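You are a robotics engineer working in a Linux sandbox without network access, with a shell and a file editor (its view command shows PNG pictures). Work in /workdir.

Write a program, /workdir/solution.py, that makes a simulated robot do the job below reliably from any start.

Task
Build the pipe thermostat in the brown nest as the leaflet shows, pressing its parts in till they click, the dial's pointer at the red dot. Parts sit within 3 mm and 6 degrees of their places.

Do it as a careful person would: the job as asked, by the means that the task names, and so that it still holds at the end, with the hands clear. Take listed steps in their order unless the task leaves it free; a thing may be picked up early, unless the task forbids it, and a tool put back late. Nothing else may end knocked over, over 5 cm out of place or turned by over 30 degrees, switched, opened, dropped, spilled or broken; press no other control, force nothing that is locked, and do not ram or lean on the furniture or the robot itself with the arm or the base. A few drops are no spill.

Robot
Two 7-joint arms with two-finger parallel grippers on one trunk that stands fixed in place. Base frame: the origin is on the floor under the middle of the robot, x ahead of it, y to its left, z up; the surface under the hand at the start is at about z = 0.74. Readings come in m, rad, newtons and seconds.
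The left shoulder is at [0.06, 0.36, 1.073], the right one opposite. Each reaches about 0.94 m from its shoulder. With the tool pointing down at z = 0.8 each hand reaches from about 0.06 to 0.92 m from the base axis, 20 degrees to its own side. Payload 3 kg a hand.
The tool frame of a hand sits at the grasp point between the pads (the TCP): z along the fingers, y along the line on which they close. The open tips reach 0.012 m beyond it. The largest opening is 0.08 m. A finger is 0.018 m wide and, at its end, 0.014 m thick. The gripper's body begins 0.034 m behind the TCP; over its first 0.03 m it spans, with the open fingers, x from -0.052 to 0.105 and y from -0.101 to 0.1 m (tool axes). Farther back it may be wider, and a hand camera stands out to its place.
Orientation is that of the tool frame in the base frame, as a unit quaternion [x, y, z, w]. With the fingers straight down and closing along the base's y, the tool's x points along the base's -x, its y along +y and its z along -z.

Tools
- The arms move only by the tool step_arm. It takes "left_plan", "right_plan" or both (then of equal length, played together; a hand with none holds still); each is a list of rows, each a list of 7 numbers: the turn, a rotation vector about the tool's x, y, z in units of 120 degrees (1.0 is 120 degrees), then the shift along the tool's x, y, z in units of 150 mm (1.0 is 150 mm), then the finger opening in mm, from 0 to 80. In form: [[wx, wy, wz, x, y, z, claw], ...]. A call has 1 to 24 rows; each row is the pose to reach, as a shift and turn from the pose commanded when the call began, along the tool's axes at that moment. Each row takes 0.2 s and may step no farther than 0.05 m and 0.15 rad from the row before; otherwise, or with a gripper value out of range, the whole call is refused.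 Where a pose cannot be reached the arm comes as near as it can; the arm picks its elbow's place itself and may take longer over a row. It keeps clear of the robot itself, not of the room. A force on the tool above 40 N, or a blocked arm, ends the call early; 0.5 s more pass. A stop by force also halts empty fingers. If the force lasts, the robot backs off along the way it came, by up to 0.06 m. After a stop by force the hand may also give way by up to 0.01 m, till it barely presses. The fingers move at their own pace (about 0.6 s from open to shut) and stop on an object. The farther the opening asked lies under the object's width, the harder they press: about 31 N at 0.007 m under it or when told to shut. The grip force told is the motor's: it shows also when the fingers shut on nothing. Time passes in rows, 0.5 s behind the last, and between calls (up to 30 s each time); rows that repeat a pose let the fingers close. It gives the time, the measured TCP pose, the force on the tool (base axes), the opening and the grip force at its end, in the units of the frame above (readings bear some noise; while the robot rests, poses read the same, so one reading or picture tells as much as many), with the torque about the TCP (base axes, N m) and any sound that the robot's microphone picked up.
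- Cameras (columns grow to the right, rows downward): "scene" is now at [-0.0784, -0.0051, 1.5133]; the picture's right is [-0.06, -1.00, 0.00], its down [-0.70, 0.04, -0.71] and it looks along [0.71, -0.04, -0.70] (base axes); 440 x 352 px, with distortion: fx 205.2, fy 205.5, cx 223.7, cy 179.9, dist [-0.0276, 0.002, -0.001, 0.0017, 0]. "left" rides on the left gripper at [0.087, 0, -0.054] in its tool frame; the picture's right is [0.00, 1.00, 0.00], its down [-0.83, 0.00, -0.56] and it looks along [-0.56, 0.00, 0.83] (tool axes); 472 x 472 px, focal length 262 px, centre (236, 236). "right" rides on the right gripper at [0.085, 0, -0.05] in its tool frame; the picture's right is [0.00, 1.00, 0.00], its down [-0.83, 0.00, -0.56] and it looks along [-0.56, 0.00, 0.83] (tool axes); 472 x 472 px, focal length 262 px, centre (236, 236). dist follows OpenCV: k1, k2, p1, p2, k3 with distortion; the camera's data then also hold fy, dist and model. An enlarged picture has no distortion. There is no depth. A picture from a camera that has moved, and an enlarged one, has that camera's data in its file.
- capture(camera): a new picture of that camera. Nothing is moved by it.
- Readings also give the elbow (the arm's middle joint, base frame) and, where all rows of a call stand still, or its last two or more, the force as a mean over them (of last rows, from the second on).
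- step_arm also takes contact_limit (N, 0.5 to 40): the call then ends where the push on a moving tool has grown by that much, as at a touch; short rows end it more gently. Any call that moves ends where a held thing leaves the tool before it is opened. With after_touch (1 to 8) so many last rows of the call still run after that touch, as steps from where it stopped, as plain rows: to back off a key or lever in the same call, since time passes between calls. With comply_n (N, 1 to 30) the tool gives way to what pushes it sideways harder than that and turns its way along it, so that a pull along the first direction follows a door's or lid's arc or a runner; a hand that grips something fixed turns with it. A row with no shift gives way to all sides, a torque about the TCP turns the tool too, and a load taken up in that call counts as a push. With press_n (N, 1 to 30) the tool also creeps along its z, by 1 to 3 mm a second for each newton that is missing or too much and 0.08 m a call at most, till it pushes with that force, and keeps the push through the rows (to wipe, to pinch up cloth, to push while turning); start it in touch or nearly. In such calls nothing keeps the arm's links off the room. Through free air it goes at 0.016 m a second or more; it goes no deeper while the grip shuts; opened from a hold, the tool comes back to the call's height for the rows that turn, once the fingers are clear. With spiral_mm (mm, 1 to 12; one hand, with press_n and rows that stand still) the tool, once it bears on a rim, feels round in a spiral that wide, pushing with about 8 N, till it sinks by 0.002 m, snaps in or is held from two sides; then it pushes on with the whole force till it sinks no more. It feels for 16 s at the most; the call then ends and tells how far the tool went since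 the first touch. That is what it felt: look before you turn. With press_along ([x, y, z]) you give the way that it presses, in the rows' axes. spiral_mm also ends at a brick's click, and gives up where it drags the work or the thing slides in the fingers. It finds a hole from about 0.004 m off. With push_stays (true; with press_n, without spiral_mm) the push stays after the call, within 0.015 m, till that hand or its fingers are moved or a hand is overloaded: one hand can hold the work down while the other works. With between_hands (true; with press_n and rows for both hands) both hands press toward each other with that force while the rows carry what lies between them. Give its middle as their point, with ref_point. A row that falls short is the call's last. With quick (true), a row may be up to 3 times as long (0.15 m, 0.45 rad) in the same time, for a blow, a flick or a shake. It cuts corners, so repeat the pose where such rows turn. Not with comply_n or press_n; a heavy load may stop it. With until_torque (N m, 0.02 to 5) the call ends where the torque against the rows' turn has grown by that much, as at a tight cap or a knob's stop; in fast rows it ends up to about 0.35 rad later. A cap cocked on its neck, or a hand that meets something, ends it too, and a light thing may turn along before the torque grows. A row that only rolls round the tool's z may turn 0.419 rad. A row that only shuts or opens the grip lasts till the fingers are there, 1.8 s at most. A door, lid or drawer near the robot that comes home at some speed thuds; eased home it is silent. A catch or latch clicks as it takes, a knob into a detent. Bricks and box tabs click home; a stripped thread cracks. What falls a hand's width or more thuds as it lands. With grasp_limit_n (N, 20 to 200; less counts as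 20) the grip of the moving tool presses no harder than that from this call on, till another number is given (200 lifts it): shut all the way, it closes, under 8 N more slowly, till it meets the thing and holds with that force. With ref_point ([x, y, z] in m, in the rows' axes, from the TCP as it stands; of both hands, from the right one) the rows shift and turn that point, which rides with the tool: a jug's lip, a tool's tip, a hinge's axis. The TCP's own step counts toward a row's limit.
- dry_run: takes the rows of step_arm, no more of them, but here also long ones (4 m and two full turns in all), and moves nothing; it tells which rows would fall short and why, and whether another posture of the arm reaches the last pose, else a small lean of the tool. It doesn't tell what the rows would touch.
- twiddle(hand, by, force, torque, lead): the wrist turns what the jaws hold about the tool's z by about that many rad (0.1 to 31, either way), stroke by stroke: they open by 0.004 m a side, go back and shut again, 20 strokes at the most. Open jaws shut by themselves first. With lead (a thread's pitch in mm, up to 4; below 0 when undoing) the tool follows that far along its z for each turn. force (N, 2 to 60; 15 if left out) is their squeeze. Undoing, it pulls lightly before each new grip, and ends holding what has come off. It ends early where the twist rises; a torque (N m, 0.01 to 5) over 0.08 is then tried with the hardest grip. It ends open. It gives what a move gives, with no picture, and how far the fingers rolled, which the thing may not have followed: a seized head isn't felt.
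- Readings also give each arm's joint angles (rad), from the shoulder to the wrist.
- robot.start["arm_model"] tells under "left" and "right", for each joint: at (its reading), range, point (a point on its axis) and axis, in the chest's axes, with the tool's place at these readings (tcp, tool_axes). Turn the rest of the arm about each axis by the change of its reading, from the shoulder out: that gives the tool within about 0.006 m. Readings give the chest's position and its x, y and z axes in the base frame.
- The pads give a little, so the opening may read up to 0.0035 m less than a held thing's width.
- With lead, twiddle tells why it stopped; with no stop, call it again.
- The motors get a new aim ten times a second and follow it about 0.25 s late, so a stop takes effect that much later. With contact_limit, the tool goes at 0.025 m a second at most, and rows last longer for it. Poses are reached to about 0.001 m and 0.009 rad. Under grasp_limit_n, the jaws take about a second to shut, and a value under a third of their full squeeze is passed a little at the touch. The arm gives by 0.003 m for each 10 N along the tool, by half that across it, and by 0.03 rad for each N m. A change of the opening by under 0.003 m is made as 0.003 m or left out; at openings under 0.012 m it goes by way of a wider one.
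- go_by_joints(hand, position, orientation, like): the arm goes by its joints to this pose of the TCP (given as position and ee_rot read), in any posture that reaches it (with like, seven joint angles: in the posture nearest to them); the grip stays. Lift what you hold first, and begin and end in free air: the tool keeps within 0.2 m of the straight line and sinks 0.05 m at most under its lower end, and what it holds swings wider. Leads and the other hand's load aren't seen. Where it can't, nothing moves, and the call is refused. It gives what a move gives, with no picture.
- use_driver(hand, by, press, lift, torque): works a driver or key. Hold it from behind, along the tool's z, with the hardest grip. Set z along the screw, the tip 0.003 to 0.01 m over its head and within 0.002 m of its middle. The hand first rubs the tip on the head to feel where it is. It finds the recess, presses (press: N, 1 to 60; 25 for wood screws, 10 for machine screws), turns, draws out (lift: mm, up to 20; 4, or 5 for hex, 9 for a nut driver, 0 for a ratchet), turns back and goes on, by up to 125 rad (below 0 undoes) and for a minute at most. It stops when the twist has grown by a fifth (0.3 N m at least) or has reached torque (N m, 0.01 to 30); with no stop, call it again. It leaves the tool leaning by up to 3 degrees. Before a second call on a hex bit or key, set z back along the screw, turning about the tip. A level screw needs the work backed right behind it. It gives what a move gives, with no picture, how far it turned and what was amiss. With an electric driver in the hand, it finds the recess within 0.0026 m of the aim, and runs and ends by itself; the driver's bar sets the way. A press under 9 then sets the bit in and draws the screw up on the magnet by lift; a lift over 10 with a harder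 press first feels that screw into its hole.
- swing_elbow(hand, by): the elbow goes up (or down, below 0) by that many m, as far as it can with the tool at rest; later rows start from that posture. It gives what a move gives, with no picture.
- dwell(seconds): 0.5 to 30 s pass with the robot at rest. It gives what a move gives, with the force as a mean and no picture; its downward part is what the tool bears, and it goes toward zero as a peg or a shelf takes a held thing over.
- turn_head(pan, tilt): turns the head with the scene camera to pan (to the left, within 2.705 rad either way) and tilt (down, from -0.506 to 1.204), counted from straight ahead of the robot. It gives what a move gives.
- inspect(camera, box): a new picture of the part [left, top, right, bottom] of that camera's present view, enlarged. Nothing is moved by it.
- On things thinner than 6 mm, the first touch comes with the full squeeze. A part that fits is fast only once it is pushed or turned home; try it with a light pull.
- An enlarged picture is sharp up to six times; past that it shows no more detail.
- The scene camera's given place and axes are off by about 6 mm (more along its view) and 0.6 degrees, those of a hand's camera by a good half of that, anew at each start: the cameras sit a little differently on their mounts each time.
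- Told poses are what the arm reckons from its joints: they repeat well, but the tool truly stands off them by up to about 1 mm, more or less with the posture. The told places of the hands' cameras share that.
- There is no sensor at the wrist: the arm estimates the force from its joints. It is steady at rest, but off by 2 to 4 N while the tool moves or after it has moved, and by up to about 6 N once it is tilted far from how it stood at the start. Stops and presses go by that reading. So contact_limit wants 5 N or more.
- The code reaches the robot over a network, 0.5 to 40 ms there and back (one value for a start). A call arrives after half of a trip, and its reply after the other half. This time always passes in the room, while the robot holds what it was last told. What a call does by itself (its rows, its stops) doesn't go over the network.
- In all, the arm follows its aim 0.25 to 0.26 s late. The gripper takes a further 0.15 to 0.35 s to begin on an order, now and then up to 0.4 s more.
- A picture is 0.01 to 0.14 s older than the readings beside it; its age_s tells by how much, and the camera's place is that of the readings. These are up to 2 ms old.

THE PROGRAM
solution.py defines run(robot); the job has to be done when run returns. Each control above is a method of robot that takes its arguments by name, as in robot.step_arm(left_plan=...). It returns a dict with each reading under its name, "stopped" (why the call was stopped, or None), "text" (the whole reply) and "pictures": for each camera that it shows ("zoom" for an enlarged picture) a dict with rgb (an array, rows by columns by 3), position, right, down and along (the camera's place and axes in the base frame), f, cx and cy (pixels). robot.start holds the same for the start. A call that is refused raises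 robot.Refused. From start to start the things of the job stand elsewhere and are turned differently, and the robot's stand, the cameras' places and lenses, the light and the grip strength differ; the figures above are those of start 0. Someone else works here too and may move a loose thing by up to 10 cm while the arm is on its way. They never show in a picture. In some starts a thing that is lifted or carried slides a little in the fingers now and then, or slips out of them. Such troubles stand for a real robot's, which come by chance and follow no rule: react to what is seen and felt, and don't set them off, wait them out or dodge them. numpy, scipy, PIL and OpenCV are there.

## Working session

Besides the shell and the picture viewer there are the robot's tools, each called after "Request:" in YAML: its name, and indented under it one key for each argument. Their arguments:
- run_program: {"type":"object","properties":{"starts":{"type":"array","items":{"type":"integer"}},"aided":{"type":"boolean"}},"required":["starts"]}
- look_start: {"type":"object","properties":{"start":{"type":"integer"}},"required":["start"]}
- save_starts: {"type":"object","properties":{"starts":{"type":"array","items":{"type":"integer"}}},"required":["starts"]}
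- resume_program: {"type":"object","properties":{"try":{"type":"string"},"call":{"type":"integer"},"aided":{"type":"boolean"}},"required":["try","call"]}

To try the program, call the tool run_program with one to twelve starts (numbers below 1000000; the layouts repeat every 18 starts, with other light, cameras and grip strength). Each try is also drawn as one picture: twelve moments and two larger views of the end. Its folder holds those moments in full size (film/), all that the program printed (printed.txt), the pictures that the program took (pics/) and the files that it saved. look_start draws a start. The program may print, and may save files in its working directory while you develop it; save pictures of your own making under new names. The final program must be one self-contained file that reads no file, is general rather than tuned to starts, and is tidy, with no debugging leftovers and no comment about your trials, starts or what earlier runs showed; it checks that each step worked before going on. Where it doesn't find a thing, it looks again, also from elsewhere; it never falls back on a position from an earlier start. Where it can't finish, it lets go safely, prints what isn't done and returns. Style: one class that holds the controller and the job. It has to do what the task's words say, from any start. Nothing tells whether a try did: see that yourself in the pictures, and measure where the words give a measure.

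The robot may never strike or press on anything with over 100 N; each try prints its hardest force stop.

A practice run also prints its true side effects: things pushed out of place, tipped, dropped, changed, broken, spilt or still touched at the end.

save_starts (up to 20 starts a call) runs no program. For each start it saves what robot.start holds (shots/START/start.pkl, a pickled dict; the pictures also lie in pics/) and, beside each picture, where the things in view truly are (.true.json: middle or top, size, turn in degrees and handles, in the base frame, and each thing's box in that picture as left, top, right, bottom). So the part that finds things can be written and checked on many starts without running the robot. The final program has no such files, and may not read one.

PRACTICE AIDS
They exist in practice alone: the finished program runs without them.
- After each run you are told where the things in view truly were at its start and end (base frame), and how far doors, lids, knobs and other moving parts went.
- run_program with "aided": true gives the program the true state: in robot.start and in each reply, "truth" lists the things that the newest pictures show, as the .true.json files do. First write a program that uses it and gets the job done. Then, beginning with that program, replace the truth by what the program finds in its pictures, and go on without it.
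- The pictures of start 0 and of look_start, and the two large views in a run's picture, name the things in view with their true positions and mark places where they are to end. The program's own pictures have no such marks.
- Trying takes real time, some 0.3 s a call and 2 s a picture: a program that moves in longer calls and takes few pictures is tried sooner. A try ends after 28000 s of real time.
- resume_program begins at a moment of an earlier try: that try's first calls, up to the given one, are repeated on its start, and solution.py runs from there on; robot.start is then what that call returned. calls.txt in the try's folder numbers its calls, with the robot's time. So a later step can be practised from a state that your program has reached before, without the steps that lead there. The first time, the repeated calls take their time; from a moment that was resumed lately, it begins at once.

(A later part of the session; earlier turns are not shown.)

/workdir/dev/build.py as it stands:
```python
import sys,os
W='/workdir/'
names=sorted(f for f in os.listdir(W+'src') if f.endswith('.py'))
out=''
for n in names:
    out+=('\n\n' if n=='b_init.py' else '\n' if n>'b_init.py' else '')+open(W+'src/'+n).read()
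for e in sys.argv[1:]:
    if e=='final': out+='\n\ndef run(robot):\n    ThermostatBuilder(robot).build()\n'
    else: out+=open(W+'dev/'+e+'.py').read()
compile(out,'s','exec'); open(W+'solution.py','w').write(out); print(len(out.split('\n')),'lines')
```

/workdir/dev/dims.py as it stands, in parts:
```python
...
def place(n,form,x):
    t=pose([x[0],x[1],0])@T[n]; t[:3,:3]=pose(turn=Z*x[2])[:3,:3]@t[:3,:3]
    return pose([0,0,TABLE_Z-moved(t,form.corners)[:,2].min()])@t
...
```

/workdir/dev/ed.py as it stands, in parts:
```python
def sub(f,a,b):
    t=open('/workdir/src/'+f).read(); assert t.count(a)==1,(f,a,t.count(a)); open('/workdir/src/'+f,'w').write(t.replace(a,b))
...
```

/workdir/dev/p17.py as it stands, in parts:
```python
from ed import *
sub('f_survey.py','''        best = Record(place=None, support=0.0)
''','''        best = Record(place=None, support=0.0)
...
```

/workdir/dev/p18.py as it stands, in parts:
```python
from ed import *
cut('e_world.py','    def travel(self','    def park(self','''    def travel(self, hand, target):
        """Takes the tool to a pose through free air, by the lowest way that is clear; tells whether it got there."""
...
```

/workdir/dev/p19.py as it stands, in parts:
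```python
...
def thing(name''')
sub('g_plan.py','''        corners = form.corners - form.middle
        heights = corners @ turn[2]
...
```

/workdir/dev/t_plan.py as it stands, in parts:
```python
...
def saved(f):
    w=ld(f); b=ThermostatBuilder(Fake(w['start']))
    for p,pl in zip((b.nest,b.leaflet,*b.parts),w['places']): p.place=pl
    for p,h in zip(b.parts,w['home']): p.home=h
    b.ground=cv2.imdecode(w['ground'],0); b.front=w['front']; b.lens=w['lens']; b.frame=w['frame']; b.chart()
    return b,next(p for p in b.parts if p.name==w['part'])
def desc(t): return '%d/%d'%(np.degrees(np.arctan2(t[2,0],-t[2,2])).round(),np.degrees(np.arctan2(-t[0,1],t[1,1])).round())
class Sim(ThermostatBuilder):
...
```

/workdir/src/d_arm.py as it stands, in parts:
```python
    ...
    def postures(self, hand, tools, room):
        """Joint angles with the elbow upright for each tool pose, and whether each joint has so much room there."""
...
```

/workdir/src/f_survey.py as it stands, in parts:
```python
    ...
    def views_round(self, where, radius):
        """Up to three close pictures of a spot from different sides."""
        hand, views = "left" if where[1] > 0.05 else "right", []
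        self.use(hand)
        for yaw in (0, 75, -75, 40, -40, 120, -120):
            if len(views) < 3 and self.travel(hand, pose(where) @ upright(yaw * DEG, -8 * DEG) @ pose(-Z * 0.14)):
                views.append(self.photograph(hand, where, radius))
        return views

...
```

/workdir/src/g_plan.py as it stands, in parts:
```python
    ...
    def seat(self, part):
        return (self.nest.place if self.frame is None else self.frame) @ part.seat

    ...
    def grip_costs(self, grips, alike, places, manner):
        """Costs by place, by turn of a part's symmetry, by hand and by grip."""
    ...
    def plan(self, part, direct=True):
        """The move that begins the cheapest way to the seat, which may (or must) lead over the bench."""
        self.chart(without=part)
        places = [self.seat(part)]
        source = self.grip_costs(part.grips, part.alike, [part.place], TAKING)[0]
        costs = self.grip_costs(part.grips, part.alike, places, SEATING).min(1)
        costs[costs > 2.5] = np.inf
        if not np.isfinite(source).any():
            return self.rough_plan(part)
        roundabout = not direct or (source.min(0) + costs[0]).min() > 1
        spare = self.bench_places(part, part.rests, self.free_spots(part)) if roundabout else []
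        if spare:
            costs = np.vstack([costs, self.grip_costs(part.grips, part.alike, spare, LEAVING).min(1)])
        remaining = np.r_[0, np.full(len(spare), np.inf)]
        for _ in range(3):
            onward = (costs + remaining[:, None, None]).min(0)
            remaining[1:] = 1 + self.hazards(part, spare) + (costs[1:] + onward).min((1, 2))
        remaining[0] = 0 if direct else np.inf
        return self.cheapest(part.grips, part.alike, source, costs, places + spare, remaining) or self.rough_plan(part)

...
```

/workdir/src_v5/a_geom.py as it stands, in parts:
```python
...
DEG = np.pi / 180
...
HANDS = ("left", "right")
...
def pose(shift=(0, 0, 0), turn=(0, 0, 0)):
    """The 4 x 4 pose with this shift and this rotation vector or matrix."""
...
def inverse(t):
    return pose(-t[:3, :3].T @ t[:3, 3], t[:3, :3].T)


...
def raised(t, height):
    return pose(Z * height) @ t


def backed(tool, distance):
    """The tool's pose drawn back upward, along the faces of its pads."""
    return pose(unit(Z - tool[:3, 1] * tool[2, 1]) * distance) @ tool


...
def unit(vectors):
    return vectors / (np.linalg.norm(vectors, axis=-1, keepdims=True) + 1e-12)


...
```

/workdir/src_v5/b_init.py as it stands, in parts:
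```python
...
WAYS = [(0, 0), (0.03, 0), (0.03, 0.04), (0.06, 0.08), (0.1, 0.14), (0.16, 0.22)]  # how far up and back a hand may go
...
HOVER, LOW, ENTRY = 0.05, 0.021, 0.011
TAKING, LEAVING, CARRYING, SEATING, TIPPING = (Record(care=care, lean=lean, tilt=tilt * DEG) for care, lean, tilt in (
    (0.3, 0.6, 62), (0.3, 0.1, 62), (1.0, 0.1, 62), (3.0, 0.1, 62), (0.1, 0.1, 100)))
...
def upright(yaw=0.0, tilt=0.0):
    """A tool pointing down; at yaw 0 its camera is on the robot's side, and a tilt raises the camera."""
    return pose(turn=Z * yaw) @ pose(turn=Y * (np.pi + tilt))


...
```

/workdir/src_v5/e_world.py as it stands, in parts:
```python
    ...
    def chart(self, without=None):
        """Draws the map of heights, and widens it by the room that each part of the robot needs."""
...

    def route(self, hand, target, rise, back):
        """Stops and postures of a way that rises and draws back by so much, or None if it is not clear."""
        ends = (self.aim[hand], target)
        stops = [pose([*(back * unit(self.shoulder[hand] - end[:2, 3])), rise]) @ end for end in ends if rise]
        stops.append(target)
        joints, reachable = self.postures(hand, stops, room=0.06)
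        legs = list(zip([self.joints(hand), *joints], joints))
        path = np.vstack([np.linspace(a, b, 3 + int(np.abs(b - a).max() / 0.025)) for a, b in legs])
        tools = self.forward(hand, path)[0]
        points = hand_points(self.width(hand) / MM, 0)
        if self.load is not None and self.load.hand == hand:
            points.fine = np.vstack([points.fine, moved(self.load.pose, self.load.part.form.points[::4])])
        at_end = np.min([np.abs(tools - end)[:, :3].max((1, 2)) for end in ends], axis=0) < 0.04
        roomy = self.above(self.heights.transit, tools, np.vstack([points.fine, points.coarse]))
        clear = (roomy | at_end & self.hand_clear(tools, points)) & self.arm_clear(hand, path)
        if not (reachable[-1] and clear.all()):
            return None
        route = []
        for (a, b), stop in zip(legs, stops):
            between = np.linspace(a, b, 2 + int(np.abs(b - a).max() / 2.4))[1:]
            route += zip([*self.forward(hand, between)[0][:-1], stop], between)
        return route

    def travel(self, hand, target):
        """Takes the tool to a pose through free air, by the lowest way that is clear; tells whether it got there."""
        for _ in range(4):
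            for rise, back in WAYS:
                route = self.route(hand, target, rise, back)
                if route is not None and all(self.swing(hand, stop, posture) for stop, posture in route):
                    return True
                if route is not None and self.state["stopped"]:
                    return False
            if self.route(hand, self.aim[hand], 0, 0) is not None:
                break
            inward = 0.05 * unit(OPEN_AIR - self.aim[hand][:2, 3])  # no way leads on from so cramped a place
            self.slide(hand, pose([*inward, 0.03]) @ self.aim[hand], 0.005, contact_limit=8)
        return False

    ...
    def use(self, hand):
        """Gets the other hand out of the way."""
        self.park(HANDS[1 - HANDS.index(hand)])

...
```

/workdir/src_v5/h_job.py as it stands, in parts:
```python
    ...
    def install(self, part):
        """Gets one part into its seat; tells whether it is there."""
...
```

```bash
cd /workdir; grep -n "## plan\|## dest\|left the tool\|TRAVEL FAILED\|## survey\|## pressed\|ADJUST\|slid?" runs/038_start124/log.txt | cut -c1-150 | sed -n 1,140p; python dev/bounce.py 038 | cut -c1-150
```

```text
46:## survey True []
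47:## plan base shell left w45 tilt -10 yaw 67 bench {'direct': True}
58:## slid? True best 0.82 [-0.31, 0.0, -0.25, 0.27, 0.18, 0.02]
59:## dest [0.762 0.462 0.74 ]
61:38 go_by_joints {'hand': 'left', 'position': [0.761, 0.462, 0.813], 'like': [-0.17, 0.798, 0.0, 1.578, 0.25, 0.72, -1.401], 'orientation': [0.498, 
62:## TRAVEL FAILED left [761.04, 462.47, 813.42, 85.6, 148.26, -7.49]
81:## TRAVEL FAILED left [770.84, 467.63, 888.64, 105.63, 137.66, -7.39]
85:## survey True []
86:## plan base shell left w45 tilt 30 yaw -46 seat {'direct': True}
98:65 step_arm {'left_plan': '7 rows last [0.0, 0.0, 0.0, 24.9, -0.0, -43.4, 0.0]'} -> t116.3 [779.6, 448.3, 794.1] F[-1.7, 1.4, 0.3] w15.3 g0 stopped
118:## TRAVEL FAILED left [769.8, 466.14, 888.64, 105.63, 137.66, -7.39]
122:## survey True []
123:## plan base shell left w45 tilt 30 yaw -46 seat {'direct': True}
135:93 step_arm {'left_plan': '7 rows last [0.0, 0.0, 0.0, 25.0, -0.0, -43.3, 0.0]'} -> t181.7 [779.2, 446.2, 803.7] F[-1.4, -0.6, 1.4] w34.3 g0 stopp
155:## TRAVEL FAILED left [770.28, 465.8, 888.64, 105.63, 137.66, -7.39]
160:## TRAVEL FAILED right [800.41, 32.15, 894.26, 0.0, 172.01, 0.0]
161:## TRAVEL FAILED right [814.85, 13.33, 894.26, -105.63, 137.66, 7.39]
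162:## TRAVEL FAILED right [814.85, 50.97, 894.26, 105.63, 137.66, -7.39]
163:## TRAVEL FAILED right [804.97, 19.63, 894.26, -58.98, 162.05, 4.12]
164:## TRAVEL FAILED right [804.97, 44.68, 894.26, 58.98, 162.05, -4.12]
165:## TRAVEL FAILED right [829.64, 15.28, 894.26, -152.16, 87.85, 10.64]
166:## TRAVEL FAILED right [829.64, 49.03, 894.26, 152.16, 87.85, -10.64]
167:## survey True []
168:## plan base shell left w45 tilt 20 yaw -47 bench {'direct': True}
180:## dest [0.902 0.364 0.74 ]
190:## plan base shell left w45 tilt -30 yaw 30 seat {'direct': True}
204:## slid? True best 0.76 [0.44, 0.05, 0.56, -0.15, -0.03, -0.18]
205:## dest seat
222:## pressed base shell True NOCLICK part in frame [-0.1, 0.3, -0.13, -0.0, 0.14, -0.26]
230:## plan switch left w44 tilt -0 yaw 142 bench {'direct': True}
241:## dest [0.722 0.241 0.754]
252:## plan switch left w40 tilt 55 yaw -90 bench {'direct': True}
266:## dest [0.722 0.221 0.74 ]
272:## slid? True best 0.71 [-0.17, -0.08, 0.19, -0.04, 0.26, 0.22]
279:## plan switch left w40 tilt -10 yaw 60 seat {'direct': True}
293:## dest seat
309:## pressed switch True click part in frame [0.07, 0.31, -0.11, 0.48, 0.12, 0.1]
318:## plan terminal block left w30 tilt -0 yaw -107 bench {'direct': True}
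330:## slid? True best 0.69 [0.44, 0.1, -0.38, -0.02, 0.98, -0.04]
331:## dest [0.7   0.221 0.749]
342:## plan terminal block left w30 tilt -35 yaw -150 bench {'direct': True}
355:## slid? True best 0.85 [0.26, 0.01, -0.42, -0.13, 0.84, 0.23]
356:## dest [0.71  0.227 0.74 ]
358:247 go_by_joints {'hand': 'left', 'position': [0.716, 0.238, 0.81], 'like': [-0.032, 1.073, 0.0, 1.155, 0.77, 1.562, 0.737], 'orientation': [-0.44
359:## TRAVEL FAILED left [716.14, 237.64, 809.6, 64.29, -111.36, 33.47]
368:## survey True []
369:## plan terminal block left w30 tilt -35 yaw 12 bench {'direct': True}
380:## dest [0.71  0.229 0.74 ]
391:## plan terminal block left w18 tilt -20 yaw 150 seat {'direct': True}
405:## slid? True best 0.86 [0.45, 0.02, 0.38, -0.08, -0.49, 0.2]
406:## dest seat
413:## slid? True best 0.98 [-0.62, -0.0, 0.47, 0.08, 0.39, -0.23]
426:## pressed terminal block True click part in frame [0.65, 1.48, -0.48, 0.73, -0.29, 0.13]
435:## plan pilot light left w37 tilt -30 yaw -33 bench {'direct': True}
446:## slid? True best 0.71 [-0.27, 0.22, 0.38, 0.21, 0.14, -0.28]
447:## dest [0.701 0.213 0.746]
458:## plan pilot light left w12 tilt -30 yaw -120 bench {'direct': True}
469:## slid? True best 0.76 [0.01, 0.06, -0.37, -0.0, 0.34, 0.02]
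470:## dest [0.71  0.229 0.74 ]
482:## plan pilot light left w12 tilt -20 yaw -150 seat {'direct': True}
496:## slid? True best 0.56 [0.71, 0.14, -0.56, -0.03, 1.44, 0.04]
497:## dest seat
515:## pressed pilot light True click part in frame [0.92, 0.29, -0.36, 2.09, -0.3, -165.68]
524:## plan grommet right w20 tilt 0 yaw -140 bench {'direct': True}
537:## dest [ 0.712 -0.32   0.74 ]
547:## plan grommet right w20 tilt 45 yaw 120 seat {'direct': True}
558:## dest seat
564:390 go_by_joints {'hand': 'right', 'position': [0.748, -0.058, 0.891], 'like': [0.286, 0.784, 0.0, 1.469, 1.012, 0.926, 1.201], 'orientation': [0.
565:## TRAVEL FAILED right [821.29, -26.25, 831.43, -100.99, -100.78, -41.67]
575:## survey True []
576:## plan grommet right w19 tilt 0 yaw -82 ROUGH {'direct': True}
586:## dest [ 0.719 -0.316  0.745]
605:## survey True []
606:## plan grommet right w20 tilt -10 yaw -171 ROUGH {'direct': True}
612:## plan grommet right w20 tilt -10 yaw 9 ROUGH {'direct': True}
622:## dest [ 0.71  -0.318  0.743]
641:## survey True []
642:## plan grommet right w20 tilt -0 yaw 99 ROUGH {'direct': True}
651:## dest [ 0.713 -0.32   0.74 ]
671:## survey True []
672:## plan grommet right w20 tilt -0 yaw -51 ROUGH {'direct': True}
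681:## dest [ 0.706 -0.315  0.74 ]
702:## survey True []
703:## plan grommet right w20 tilt 0 yaw 159 ROUGH {'direct': True}
713:## dest [ 0.714 -0.316  0.74 ]
733:## survey True []
734:## plan grommet right w20 tilt 0 yaw -171 ROUGH {'direct': True}
744:## dest [ 0.707 -0.32   0.74 ]
764:## survey True []
765:## plan grommet right w20 tilt -0 yaw 39 ROUGH {'direct': True}
774:## dest [ 0.707 -0.32   0.74 ]
793:## survey True []
794:## plan grommet right w20 tilt -0 yaw 39 ROUGH {'direct': True}
803:## dest [ 0.707 -0.32   0.74 ]
822:## survey True []
823:## plan grommet right w20 tilt -0 yaw 39 ROUGH {'direct': True}
832:## dest [ 0.707 -0.32   0.74 ]
851:## survey True []
852:## plan grommet right w20 tilt -0 yaw 39 ROUGH {'direct': True}
861:## dest [ 0.707 -0.32   0.74 ]
880:## survey True []
881:## plan grommet right w20 tilt -0 yaw 40 ROUGH {'direct': True}
890:## dest [ 0.707 -0.32   0.74 ]
909:## survey True []
910:## plan grommet right w20 tilt -0 yaw 39 ROUGH {'direct': True}
919:## dest [ 0.707 -0.32   0.74 ]
938:## survey True []
939:## plan grommet right w20 tilt -0 yaw 39 ROUGH {'direct': True}
948:## dest [ 0.707 -0.32   0.74 ]
038_start120 switch   go_b from [ 642 -202  852] end [633 -25 828] tgt [648  10 841] found [688  18] dist 69
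038_start120 pilot li go_b from [ 648 -195  806] end [ 645 -186  803] tgt [ 659 -187  818] found [ 634 -167] dist 21
038_start120 cover    go_b from [ 673 -337  844] end [ 744 -223  851] tgt [770 -14 862] found [ 738 -250] dist 27
038_start120 dial     go_b from [ 840 -342  807] end [ 823 -155  830] tgt [770  11 855] found [ 828 -166] dist 12
038_start122 base she step from [614  41 763] end [614  41 813] tgt None found [612  46] dist 5
038_start122 base she step from [613  41 764] end [614  41 807] tgt None found [612  46] dist 5
038_start122 pilot li go_b from [669 230 835] end [652 235 825] tgt [652 235 825] found [617 276] dist 53
038_start122 cover    go_b from [ 680 -147  813] end [ 680 -147  843] tgt [ 680 -147  843] found [632 -54] dist 104
038_start124 base she go_b from [812 413 811] end [774 451 813] tgt [761 462 813] found [774 454] dist 2
038_start124 base she step from [779 448 766] end [780 448 794] tgt None found [774 453] dist 7
038_start124 base she step from [780 446 766] end [779 446 804] tgt None found [774 453] dist 8
038_start124 terminal go_b from [712 231 808] end [716 237 809] tgt [716 238 810] found [734 228] dist 20
038_start124 grommet  go_b from [ 587 -320  930] end [738 -68 888] tgt [748 -58 891] found [ 772 -136] dist 76
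038_start128 switch   go_b from [706 408 827] end [621 319 840] tgt [621 317 840] found [648 400] dist 85
038_start131 switch   step from [660 277 769] end [660 277 819] tgt None found [663 273] dist 4
038_start131 terminal go_b from [659 275 818] end [658 275 848] tgt [658 275 848] found [661 274] dist 3
038_start131 grommet  go_b from [783 -31 814] end [747 -21 812] tgt [721 -17 813] found [751 -26] dist 6
```

View /workdir/runs/038_start124/film.png

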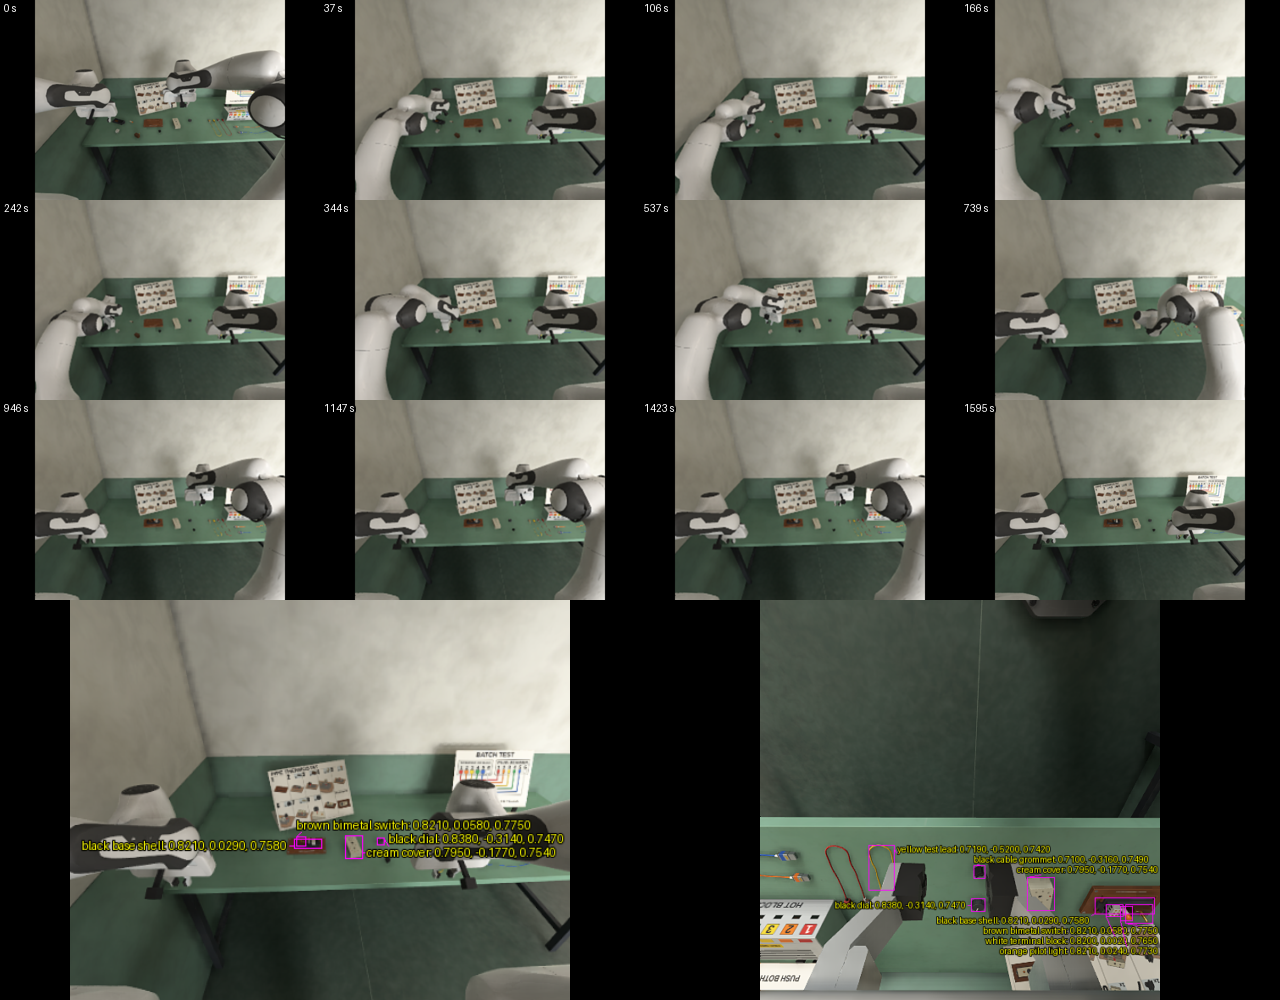

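```bash
cd /workdir/dev && ls ../runs/038_start124/world* | tr '\n' ' ' | sed 's#../runs/038_start124/##g'; cat > t_seat.py <<'EOF'
from t_plan import *
b,p=saved(sys.argv[1]); print(p.name,b.nest.place[:3,3],b.leaflet.place[:3,3])
for p in b.parts:
    i=[q is p for q in b.parts].index(True)
    for k,q in enumerate(b.parts):
        q.place=b.seat(q) if k<i else None
    b.chart()
    c=b.grip_costs(p.grips,p.alike,[b.seat(p)],SEATING)[0]
    G=[(g,n) for g in p.grips for n in range(len(g.poses))]
    order=np.argsort(c.ravel())[:400]; seen=[]
    for o in order:
        t,h,k=np.unravel_index(o,c.shape)
        if not np.isfinite(c[t,h,k]): break
        d=(HANDS[h][0],'w%.0f'%(G[k][0].width*1000),desc(b.seat(p)@p.alike[t]@G[k][0].poses[G[k][1]]))
        if d not in [s[0] for s in seen]: seen.append((d,round(float(c[t,h,k]),2)))
    print(p.name,int(np.isfinite(c).sum()),int((c<2.5).sum()),seen[:6])
EOF
python t_seat.py $(ls ../runs/038_start124/world3[67]*.pkl | head -1)
```

```text
world028.pkl world055.pkl world083.pkl world112.pkl world128.pkl world156.pkl world173.pkl world194.pkl world219.pkl world236.pkl world253.pkl world270.pkl world298.pkl world315.pkl world333.pkl world360.pkl world378.pkl world396.pkl world416.pkl world420.pkl world441.pkl world462.pkl world484.pkl world506.pkl world528.pkl world548.pkl world568.pkl world588.pkl world608.pkl world628.pkl world648.pkl grommet [0.82092064 0.03552458 0.74222449] [ 1.00589007 -0.02697758  0.74454217]
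base shell 6 6 [(('l', 'w45', '-30/-90'), 1.18), (('l', 'w45', '30/90'), 1.18), (('l', 'w45', '-35/-90'), 1.4), (('l', 'w45', '35/90'), 1.4)]
switch 42 40 [(('l', 'w40', '-10/0'), 0.29), (('l', 'w40', '10/180'), 0.29), (('l', 'w40', '20/180'), 0.99), (('l', 'w40', '-20/0'), 0.99), (('l', 'w40', '25/180'), 1.27), (('l', 'w28', '-20/-90'), 1.27)]
terminal block 16 16 [(('l', 'w18', '-20/0'), 1.13), (('l', 'w18', '20/180'), 1.13), (('r', 'w18', '-20/0'), 1.14), (('r', 'w18', '20/180'), 1.14), (('l', 'w18', '25/180'), 1.33), (('l', 'w18', '-25/0'), 1.33)]
pilot light 110 110 [(('l', 'w12', '-20/-75'), 0.68), (('l', 'w12', '-25/-75'), 0.82), (('l', 'w12', '25/105'), 0.82), (('l', 'w12', '-10/-30'), 0.95), (('l', 'w12', '10/150'), 0.96), (('l', 'w12', '-10/-15'), 0.96)]
grommet 4 1 [(('r', 'w20', '45/-90'), 2.36), (('r', 'w20', '55/-90'), 3.74), (('r', 'w20', '60/-90'), 4.33)]
cover 27 27 [(('l', 'w52', '-25/-90'), 1.01), (('l', 'w52', '-30/-90'), 1.15), (('l', 'w52', '30/90'), 1.15), (('l', 'w52', '-35/-90'), 1.4), (('l', 'w52', '35/90'), 1.4)]
dial 169 152 [(('l', 'w31', '-10/-30'), 0.19), (('l', 'w31', '10/150'), 0.19), (('l', 'w31', '-10/-45'), 0.2), (('l', 'w31', '-10/-60'), 0.23), (('l', 'w31', '-10/-75'), 0.32), (('l', 'w31', '-10/30'), 0.39)]
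```

```bash
cd /workdir/dev && python - <<'EOF'
from ed import *
sub('g_plan.py','''        costs[costs > 2.5] = np.inf
''','''        costs[costs > max(2.5, costs.min() + 0.6)] = np.inf
''')
sub('e_world.py','''    def route(self, hand, target, rise, back):
        """Stops and postures of a way that rises and draws back by so much, or None if it is not clear."""
        ends = (self.aim[hand], target)
        stops = [pose([*(back * unit(self.shoulder[hand] - end[:2, 3])), rise]) @ end for end in ends if rise]
''','''    def route(self, hand, target, rise=0.0, back=0.0, nearest=0.0):
        """Stops and postures of a way that rises, and draws back as far as x = nearest; None if it is not clear."""
        ends = (self.aim[hand], target)
        stops = [pose([*(np.clip(end[0, 3] - nearest, 0, back) * unit(self.shoulder[hand] - end[:2, 3])), rise]) @ end
                 for end in ends if rise]
''')
sub('e_world.py','''        for _ in range(4):
            for rise, back in WAYS:
                route = self.route(hand, target, rise, back)
''','''        limits = [0.0] if self.load is None else [self.front + 0.1, 0.0]  # a held part stays over the bench if it can
        for _ in range(4):
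            for nearest, (rise, back) in product(limits, WAYS):
                route = self.route(hand, target, rise, back, nearest)
''')
sub('e_world.py','self.route(hand, self.aim[hand], 0, 0)','self.route(hand, self.aim[hand])')
EOF
awk 'length>120' ../src/*.py
cat > t_ways.py <<'EOF'
from t_plan import *
class Sim3(Sim):
    def carry(s,p,m):
        src=p.place@m.grip; pl=p.place
        Sim.carry(s,p,m); dest=p.place; p.place=None; s.chart(); h=m.hand
        s.load=Record(hand=h,part=p,pose=inverse(m.grip),move=m,origin=pl)
        s.aim[h]=backed(src,HOVER); s.state[h+'_joint angles']=s.postures(h,s.aim[h],0.0)[0][0]; s.state[h+'_gripper_width']=m.width
        t=raised(dest@m.grip,HOVER); out=[]
        for lim in (0.0,s.front+0.1):
            r=next(((w,r) for w in WAYS if (r:=s.route(h,t,*w,lim)) is not None),None)
            out.append(None if r is None else (r[0][0],round(min(x[0][0,3] for x in r[1])-s.front,3)))
        s.rows.append(out); s.load=None; p.place=dest; s.chart()
for run in sys.argv[1:]:
    b,_=saved(sorted(glob.glob(W+f'runs/{run}/world*.pkl'))[0]); b.__class__=Sim3; b.line=''; b.rows=[]
    ok=all(b.install(p) for p in b.parts)
    print(run,ok,len(b.rows),'ROUGH' in b.line,[r for r in b.rows if r[0]!=r[1] or r[0] is None],flush=True)
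EOF
export OMP_NUM_THREADS=1 OPENBLAS_NUM_THREADS=1
nohup python t_ways.py 038_start12{4,0,1,2,3,5,6,7,8} > /tmp/a.txt 2>&1 &
nohup python t_ways.py 038_start129 038_start13{0,1} 032_start{98,99,100,101} 031_start{96,97} > /tmp/b.txt 2>&1 &
sleep 560; cat /tmp/a.txt /tmp/b.txt | sed 's/np.float64//g'
```

```text
038_start124 True 15 False [[(0.06, (0.029)), (0.06, (0.085))]]
038_start120 True 12 False [[(0.03, (0.08)), (0.06, (0.102))]]
038_start121 True 14 False []
038_start122 True 12 False []
038_start123 True 13 False []
038_start125 True 12 False [[(0.06, (0.035)), (0.06, (0.1))]]
038_start126 True 10 False []
038_start127 True 12 False [[(0.06, (0.048)), (0.06, (0.1))]]
038_start128 True 13 False [[(0.06, (0.042)), (0.06, (0.1))], [(0.03, (0.079)), (0.06, (0.1))]]
038_start129 True 12 False [[(0.06, (0.04)), (0.06, (0.1))]]
038_start130 True 11 False []
038_start131 True 13 False [[(0.03, (0.068)), (0.06, (0.1))]]
032_start98 True 13 False [[(0.06, (0.04)), (0.06, (0.1))]]
032_start99 True 12 False []
032_start100 True 13 False [[(0.03, (0.067)), (0.06, (0.1))]]
032_start101 True 12 False []
031_start96 True 13 False []
031_start97 True 11 False []
```

```bash
cd /workdir/dev && cat > t_round.py <<'EOF'
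from t_plan import *
b,_=saved(sorted(glob.glob(W+'runs/038_start124/world*.pkl'))[0]); b.chart()
for h in HANDS:
    b.aim[h]=pose([0.4,b.shoulder[h][1],1.0])@upright(); b.state[h+'_joint angles']=b.postures(h,b.aim[h],0.0)[0][0]; b.state[h+'_gripper_width']=0.014
def count(h,where,tilt):
    return sum(any(b.route(h,pose(where)@upright(yaw*DEG,tilt*DEG)@pose(-Z*0.14),*w) is not None for w in WAYS[:4:3]) for yaw in (0,75,-75,40,-40,120,-120))
for x in (0.77,0.82,0.87,0.91):
    row=[]
    for y in (-0.3,-0.15,-0.03,0.03,0.15,0.3,0.45):
        w=np.array([x,y,0.755]); old='left' if y>0.05 else 'right'; new='left' if y>0 else 'right'
        row.append('%d|%d+%d'%(count(old,w,-8),count(new,w,-8),count(new,w,-28)))
    print(x,row)
EOF
python t_round.py
```

```text
0.77 ['6|6+5', '6|6+6', '6|6+4', '4|6+4', '6|6+6', '6|6+5', '4|4+2']
0.82 ['6|6+5', '6|6+4', '3|3+4', '0|3+4', '6|6+4', '6|6+5', '4|4+3']
0.87 ['5|5+5', '2|2+4', '0|0+3', '0|0+3', '2|2+4', '5|5+5', '4|4+3']
0.91 ['1|1+3', '0|0+3', '0|0+2', '0|0+2', '0|0+3', '1|1+3', '0|0+2']
```

```bash
cd /workdir/dev && python - <<'EOF'
from ed import *
sub('f_survey.py','''        hand, views = "left" if where[1] > 0.05 else "right", []
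        self.use(hand)
        for yaw in (0, 75, -75, 40, -40, 120, -120):
            if len(views) < 3 and self.travel(hand, pose(where) @ upright(yaw * DEG, -8 * DEG) @ pose(-Z * 0.14)):
''','''        hand, views = "left" if where[1] > 0 else "right", []
        self.use(hand)
        for tilt, yaw in product((-8, -28), (0, 75, -75, 40, -40, 120, -120)):
            if len(views) < 3 and self.travel(hand, pose(where) @ upright(yaw * DEG, tilt * DEG) @ pose(-Z * 0.14)):
''')
EOF
awk 'length>120' ../src/*.py; cat rs.sh; cat resume.py 2>/dev/null | head -40; grep -n "^39[0-6] " ../runs/038_start124/log.txt | cut -c1-220
```

```text
#!/bin/bash
# usage: rs.sh run/worldNNN.pkl stop-part
cd /workdir; python dev/build.py proxy exp4 resume; echo "
def run(robot): go_on(robot,'$1',stop='$2')" >> solution.py
class Resumed:
    def __init__(s,robot,w):
        s._r=robot; s.Refused=robot.Refused; s.start={**w['start'],**{k:v for k,v in robot.start.items() if k!='pictures'},'pictures':w['start']['pictures'],'arm_model':w['start']['arm_model']}
    def __getattr__(s,n): return getattr(s._r,n)
def restored(robot,path,cls):
    w=pickle.load(open('/workdir/runs/'+path,'rb'))
    robot=Proxy(Resumed(robot,w)); robot.note=lambda *a: print('##',*a,file=robot.f,flush=True); s=cls(robot)
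    for p,pl in zip((s.nest,s.leaflet,*s.parts),w['places']): p.place=pl; p.support=0.9
    for p,h in zip(s.parts,w['home']): p.home=h
    s.ground=cv2.imdecode(w['ground'],0); s.front=w['front']; s.lens=w['lens']; s.frame=w['frame']; s.chart()
    for l in s.lens.values(): l.tint=getattr(l,'tint',np.zeros(3))
    s.opening={h:s.width(h) for h in HANDS}
    return s
def go_on(robot,path,lost=None,stop=None,cls=Dev):
    s=restored(robot,path,cls); t=time.time()
    try:
        if lost:
            part=next(p for p in s.parts if p.name==lost[0]); part.place=None; s.load=Record(part=part,hand=lost[1]); s.opening[lost[1]]=0; s.chart(); s.note_loss()
            s.survey([part],part.near)
        for p in s.parts:
            if not p.home and not s.install(p) or p.name==stop: break
    except Exception: print(traceback.format_exc()[-900:])
    print('home',''.join(str(int(p.home)) for p in s.parts),'%.0fs'%(time.time()-t))
564:390 go_by_joints {'hand': 'right', 'position': [0.748, -0.058, 0.891], 'like': [0.286, 0.784, 0.0, 1.469, 1.012, 0.926, 1.201], 'orientation': [0.654, 0.653, 0.27, -0.27]} -> t753.6 [738.1, -67.6, 887.9] F[1.3, 0.4, 
566:391 step_arm {'right_plan': '7 rows last [0.0, 0.0, 0.0, 35.4, -0.0, -35.3, 0.0]'} -> t755.5 [738.6, -69.3, 937.0] F[2.1, 1.7, -2.0] w0.0 g29 
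567:392 go_by_joints {'hand': 'right', 'position': [0.69, 0.0, 1.03], 'like': [0.508, 0.674, 0.0, 1.174, 0.043, 1.371, 0.498], 'orientation': [0.0, 0.999, 0.0, -0.044]} -> t757.4 [690.1, -0.3, 1029.9] F[0.3, 0.0, -1.0] w
568:393 step_arm {'right_plan': '5 rows last [0.0, 0.0, 0.0, 0.0, 0.0, 0.0, 14.0]'} -> t759.1 [690.2, -0.4, 1029.9] F[0.3, 0.0, -0.5] w14.0 g0 
569:394 capture {'camera': 'right'}  taken
570:395 inspect {'camera': 'right', 'box': [56, 174, 176, 294]}  
573:396 inspect {'camera': 'right', 'box': [100, 178, 178, 256]}  
```

```bash
cd /workdir/dev && cat > t_bump.py <<'EOF'
from t_plan import *
b,p=saved(W+'runs/038_start124/world378.pkl')
for k in range(6):
    m=b.plan(p); print(p.name,m.hand,desc(p.place@m.grip),'ROUGH' if m.rough else 'bench' if m.ends[0].remaining else 'seat',round(m.cost,2))
b,p=saved(W+'runs/038_start124/world648.pkl')
for g in p.grips: g.costs+=0.5
m=b.plan(p); print('upright at the end:',desc(p.place@m.grip),'ROUGH' if m.rough else 'bench' if m.ends[0].remaining else 'seat')
EOF
python t_bump.py; cd ..; python dev/build.py proxy exp4; rm -rf src_v6; cp -r src src_v6; df -h . | tail -1
```

```text
grommet right 45/120 seat 2.73
grommet right 45/120 seat 3.12
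grommet right 45/120 seat 3.23
grommet right 45/120 seat 3.62
grommet right 45/120 seat 3.73
grommet right 45/120 seat 4.12
upright at the end: 45/39 seat
1746 lines
/dev/vda        252G   14G   68G  17% /
```

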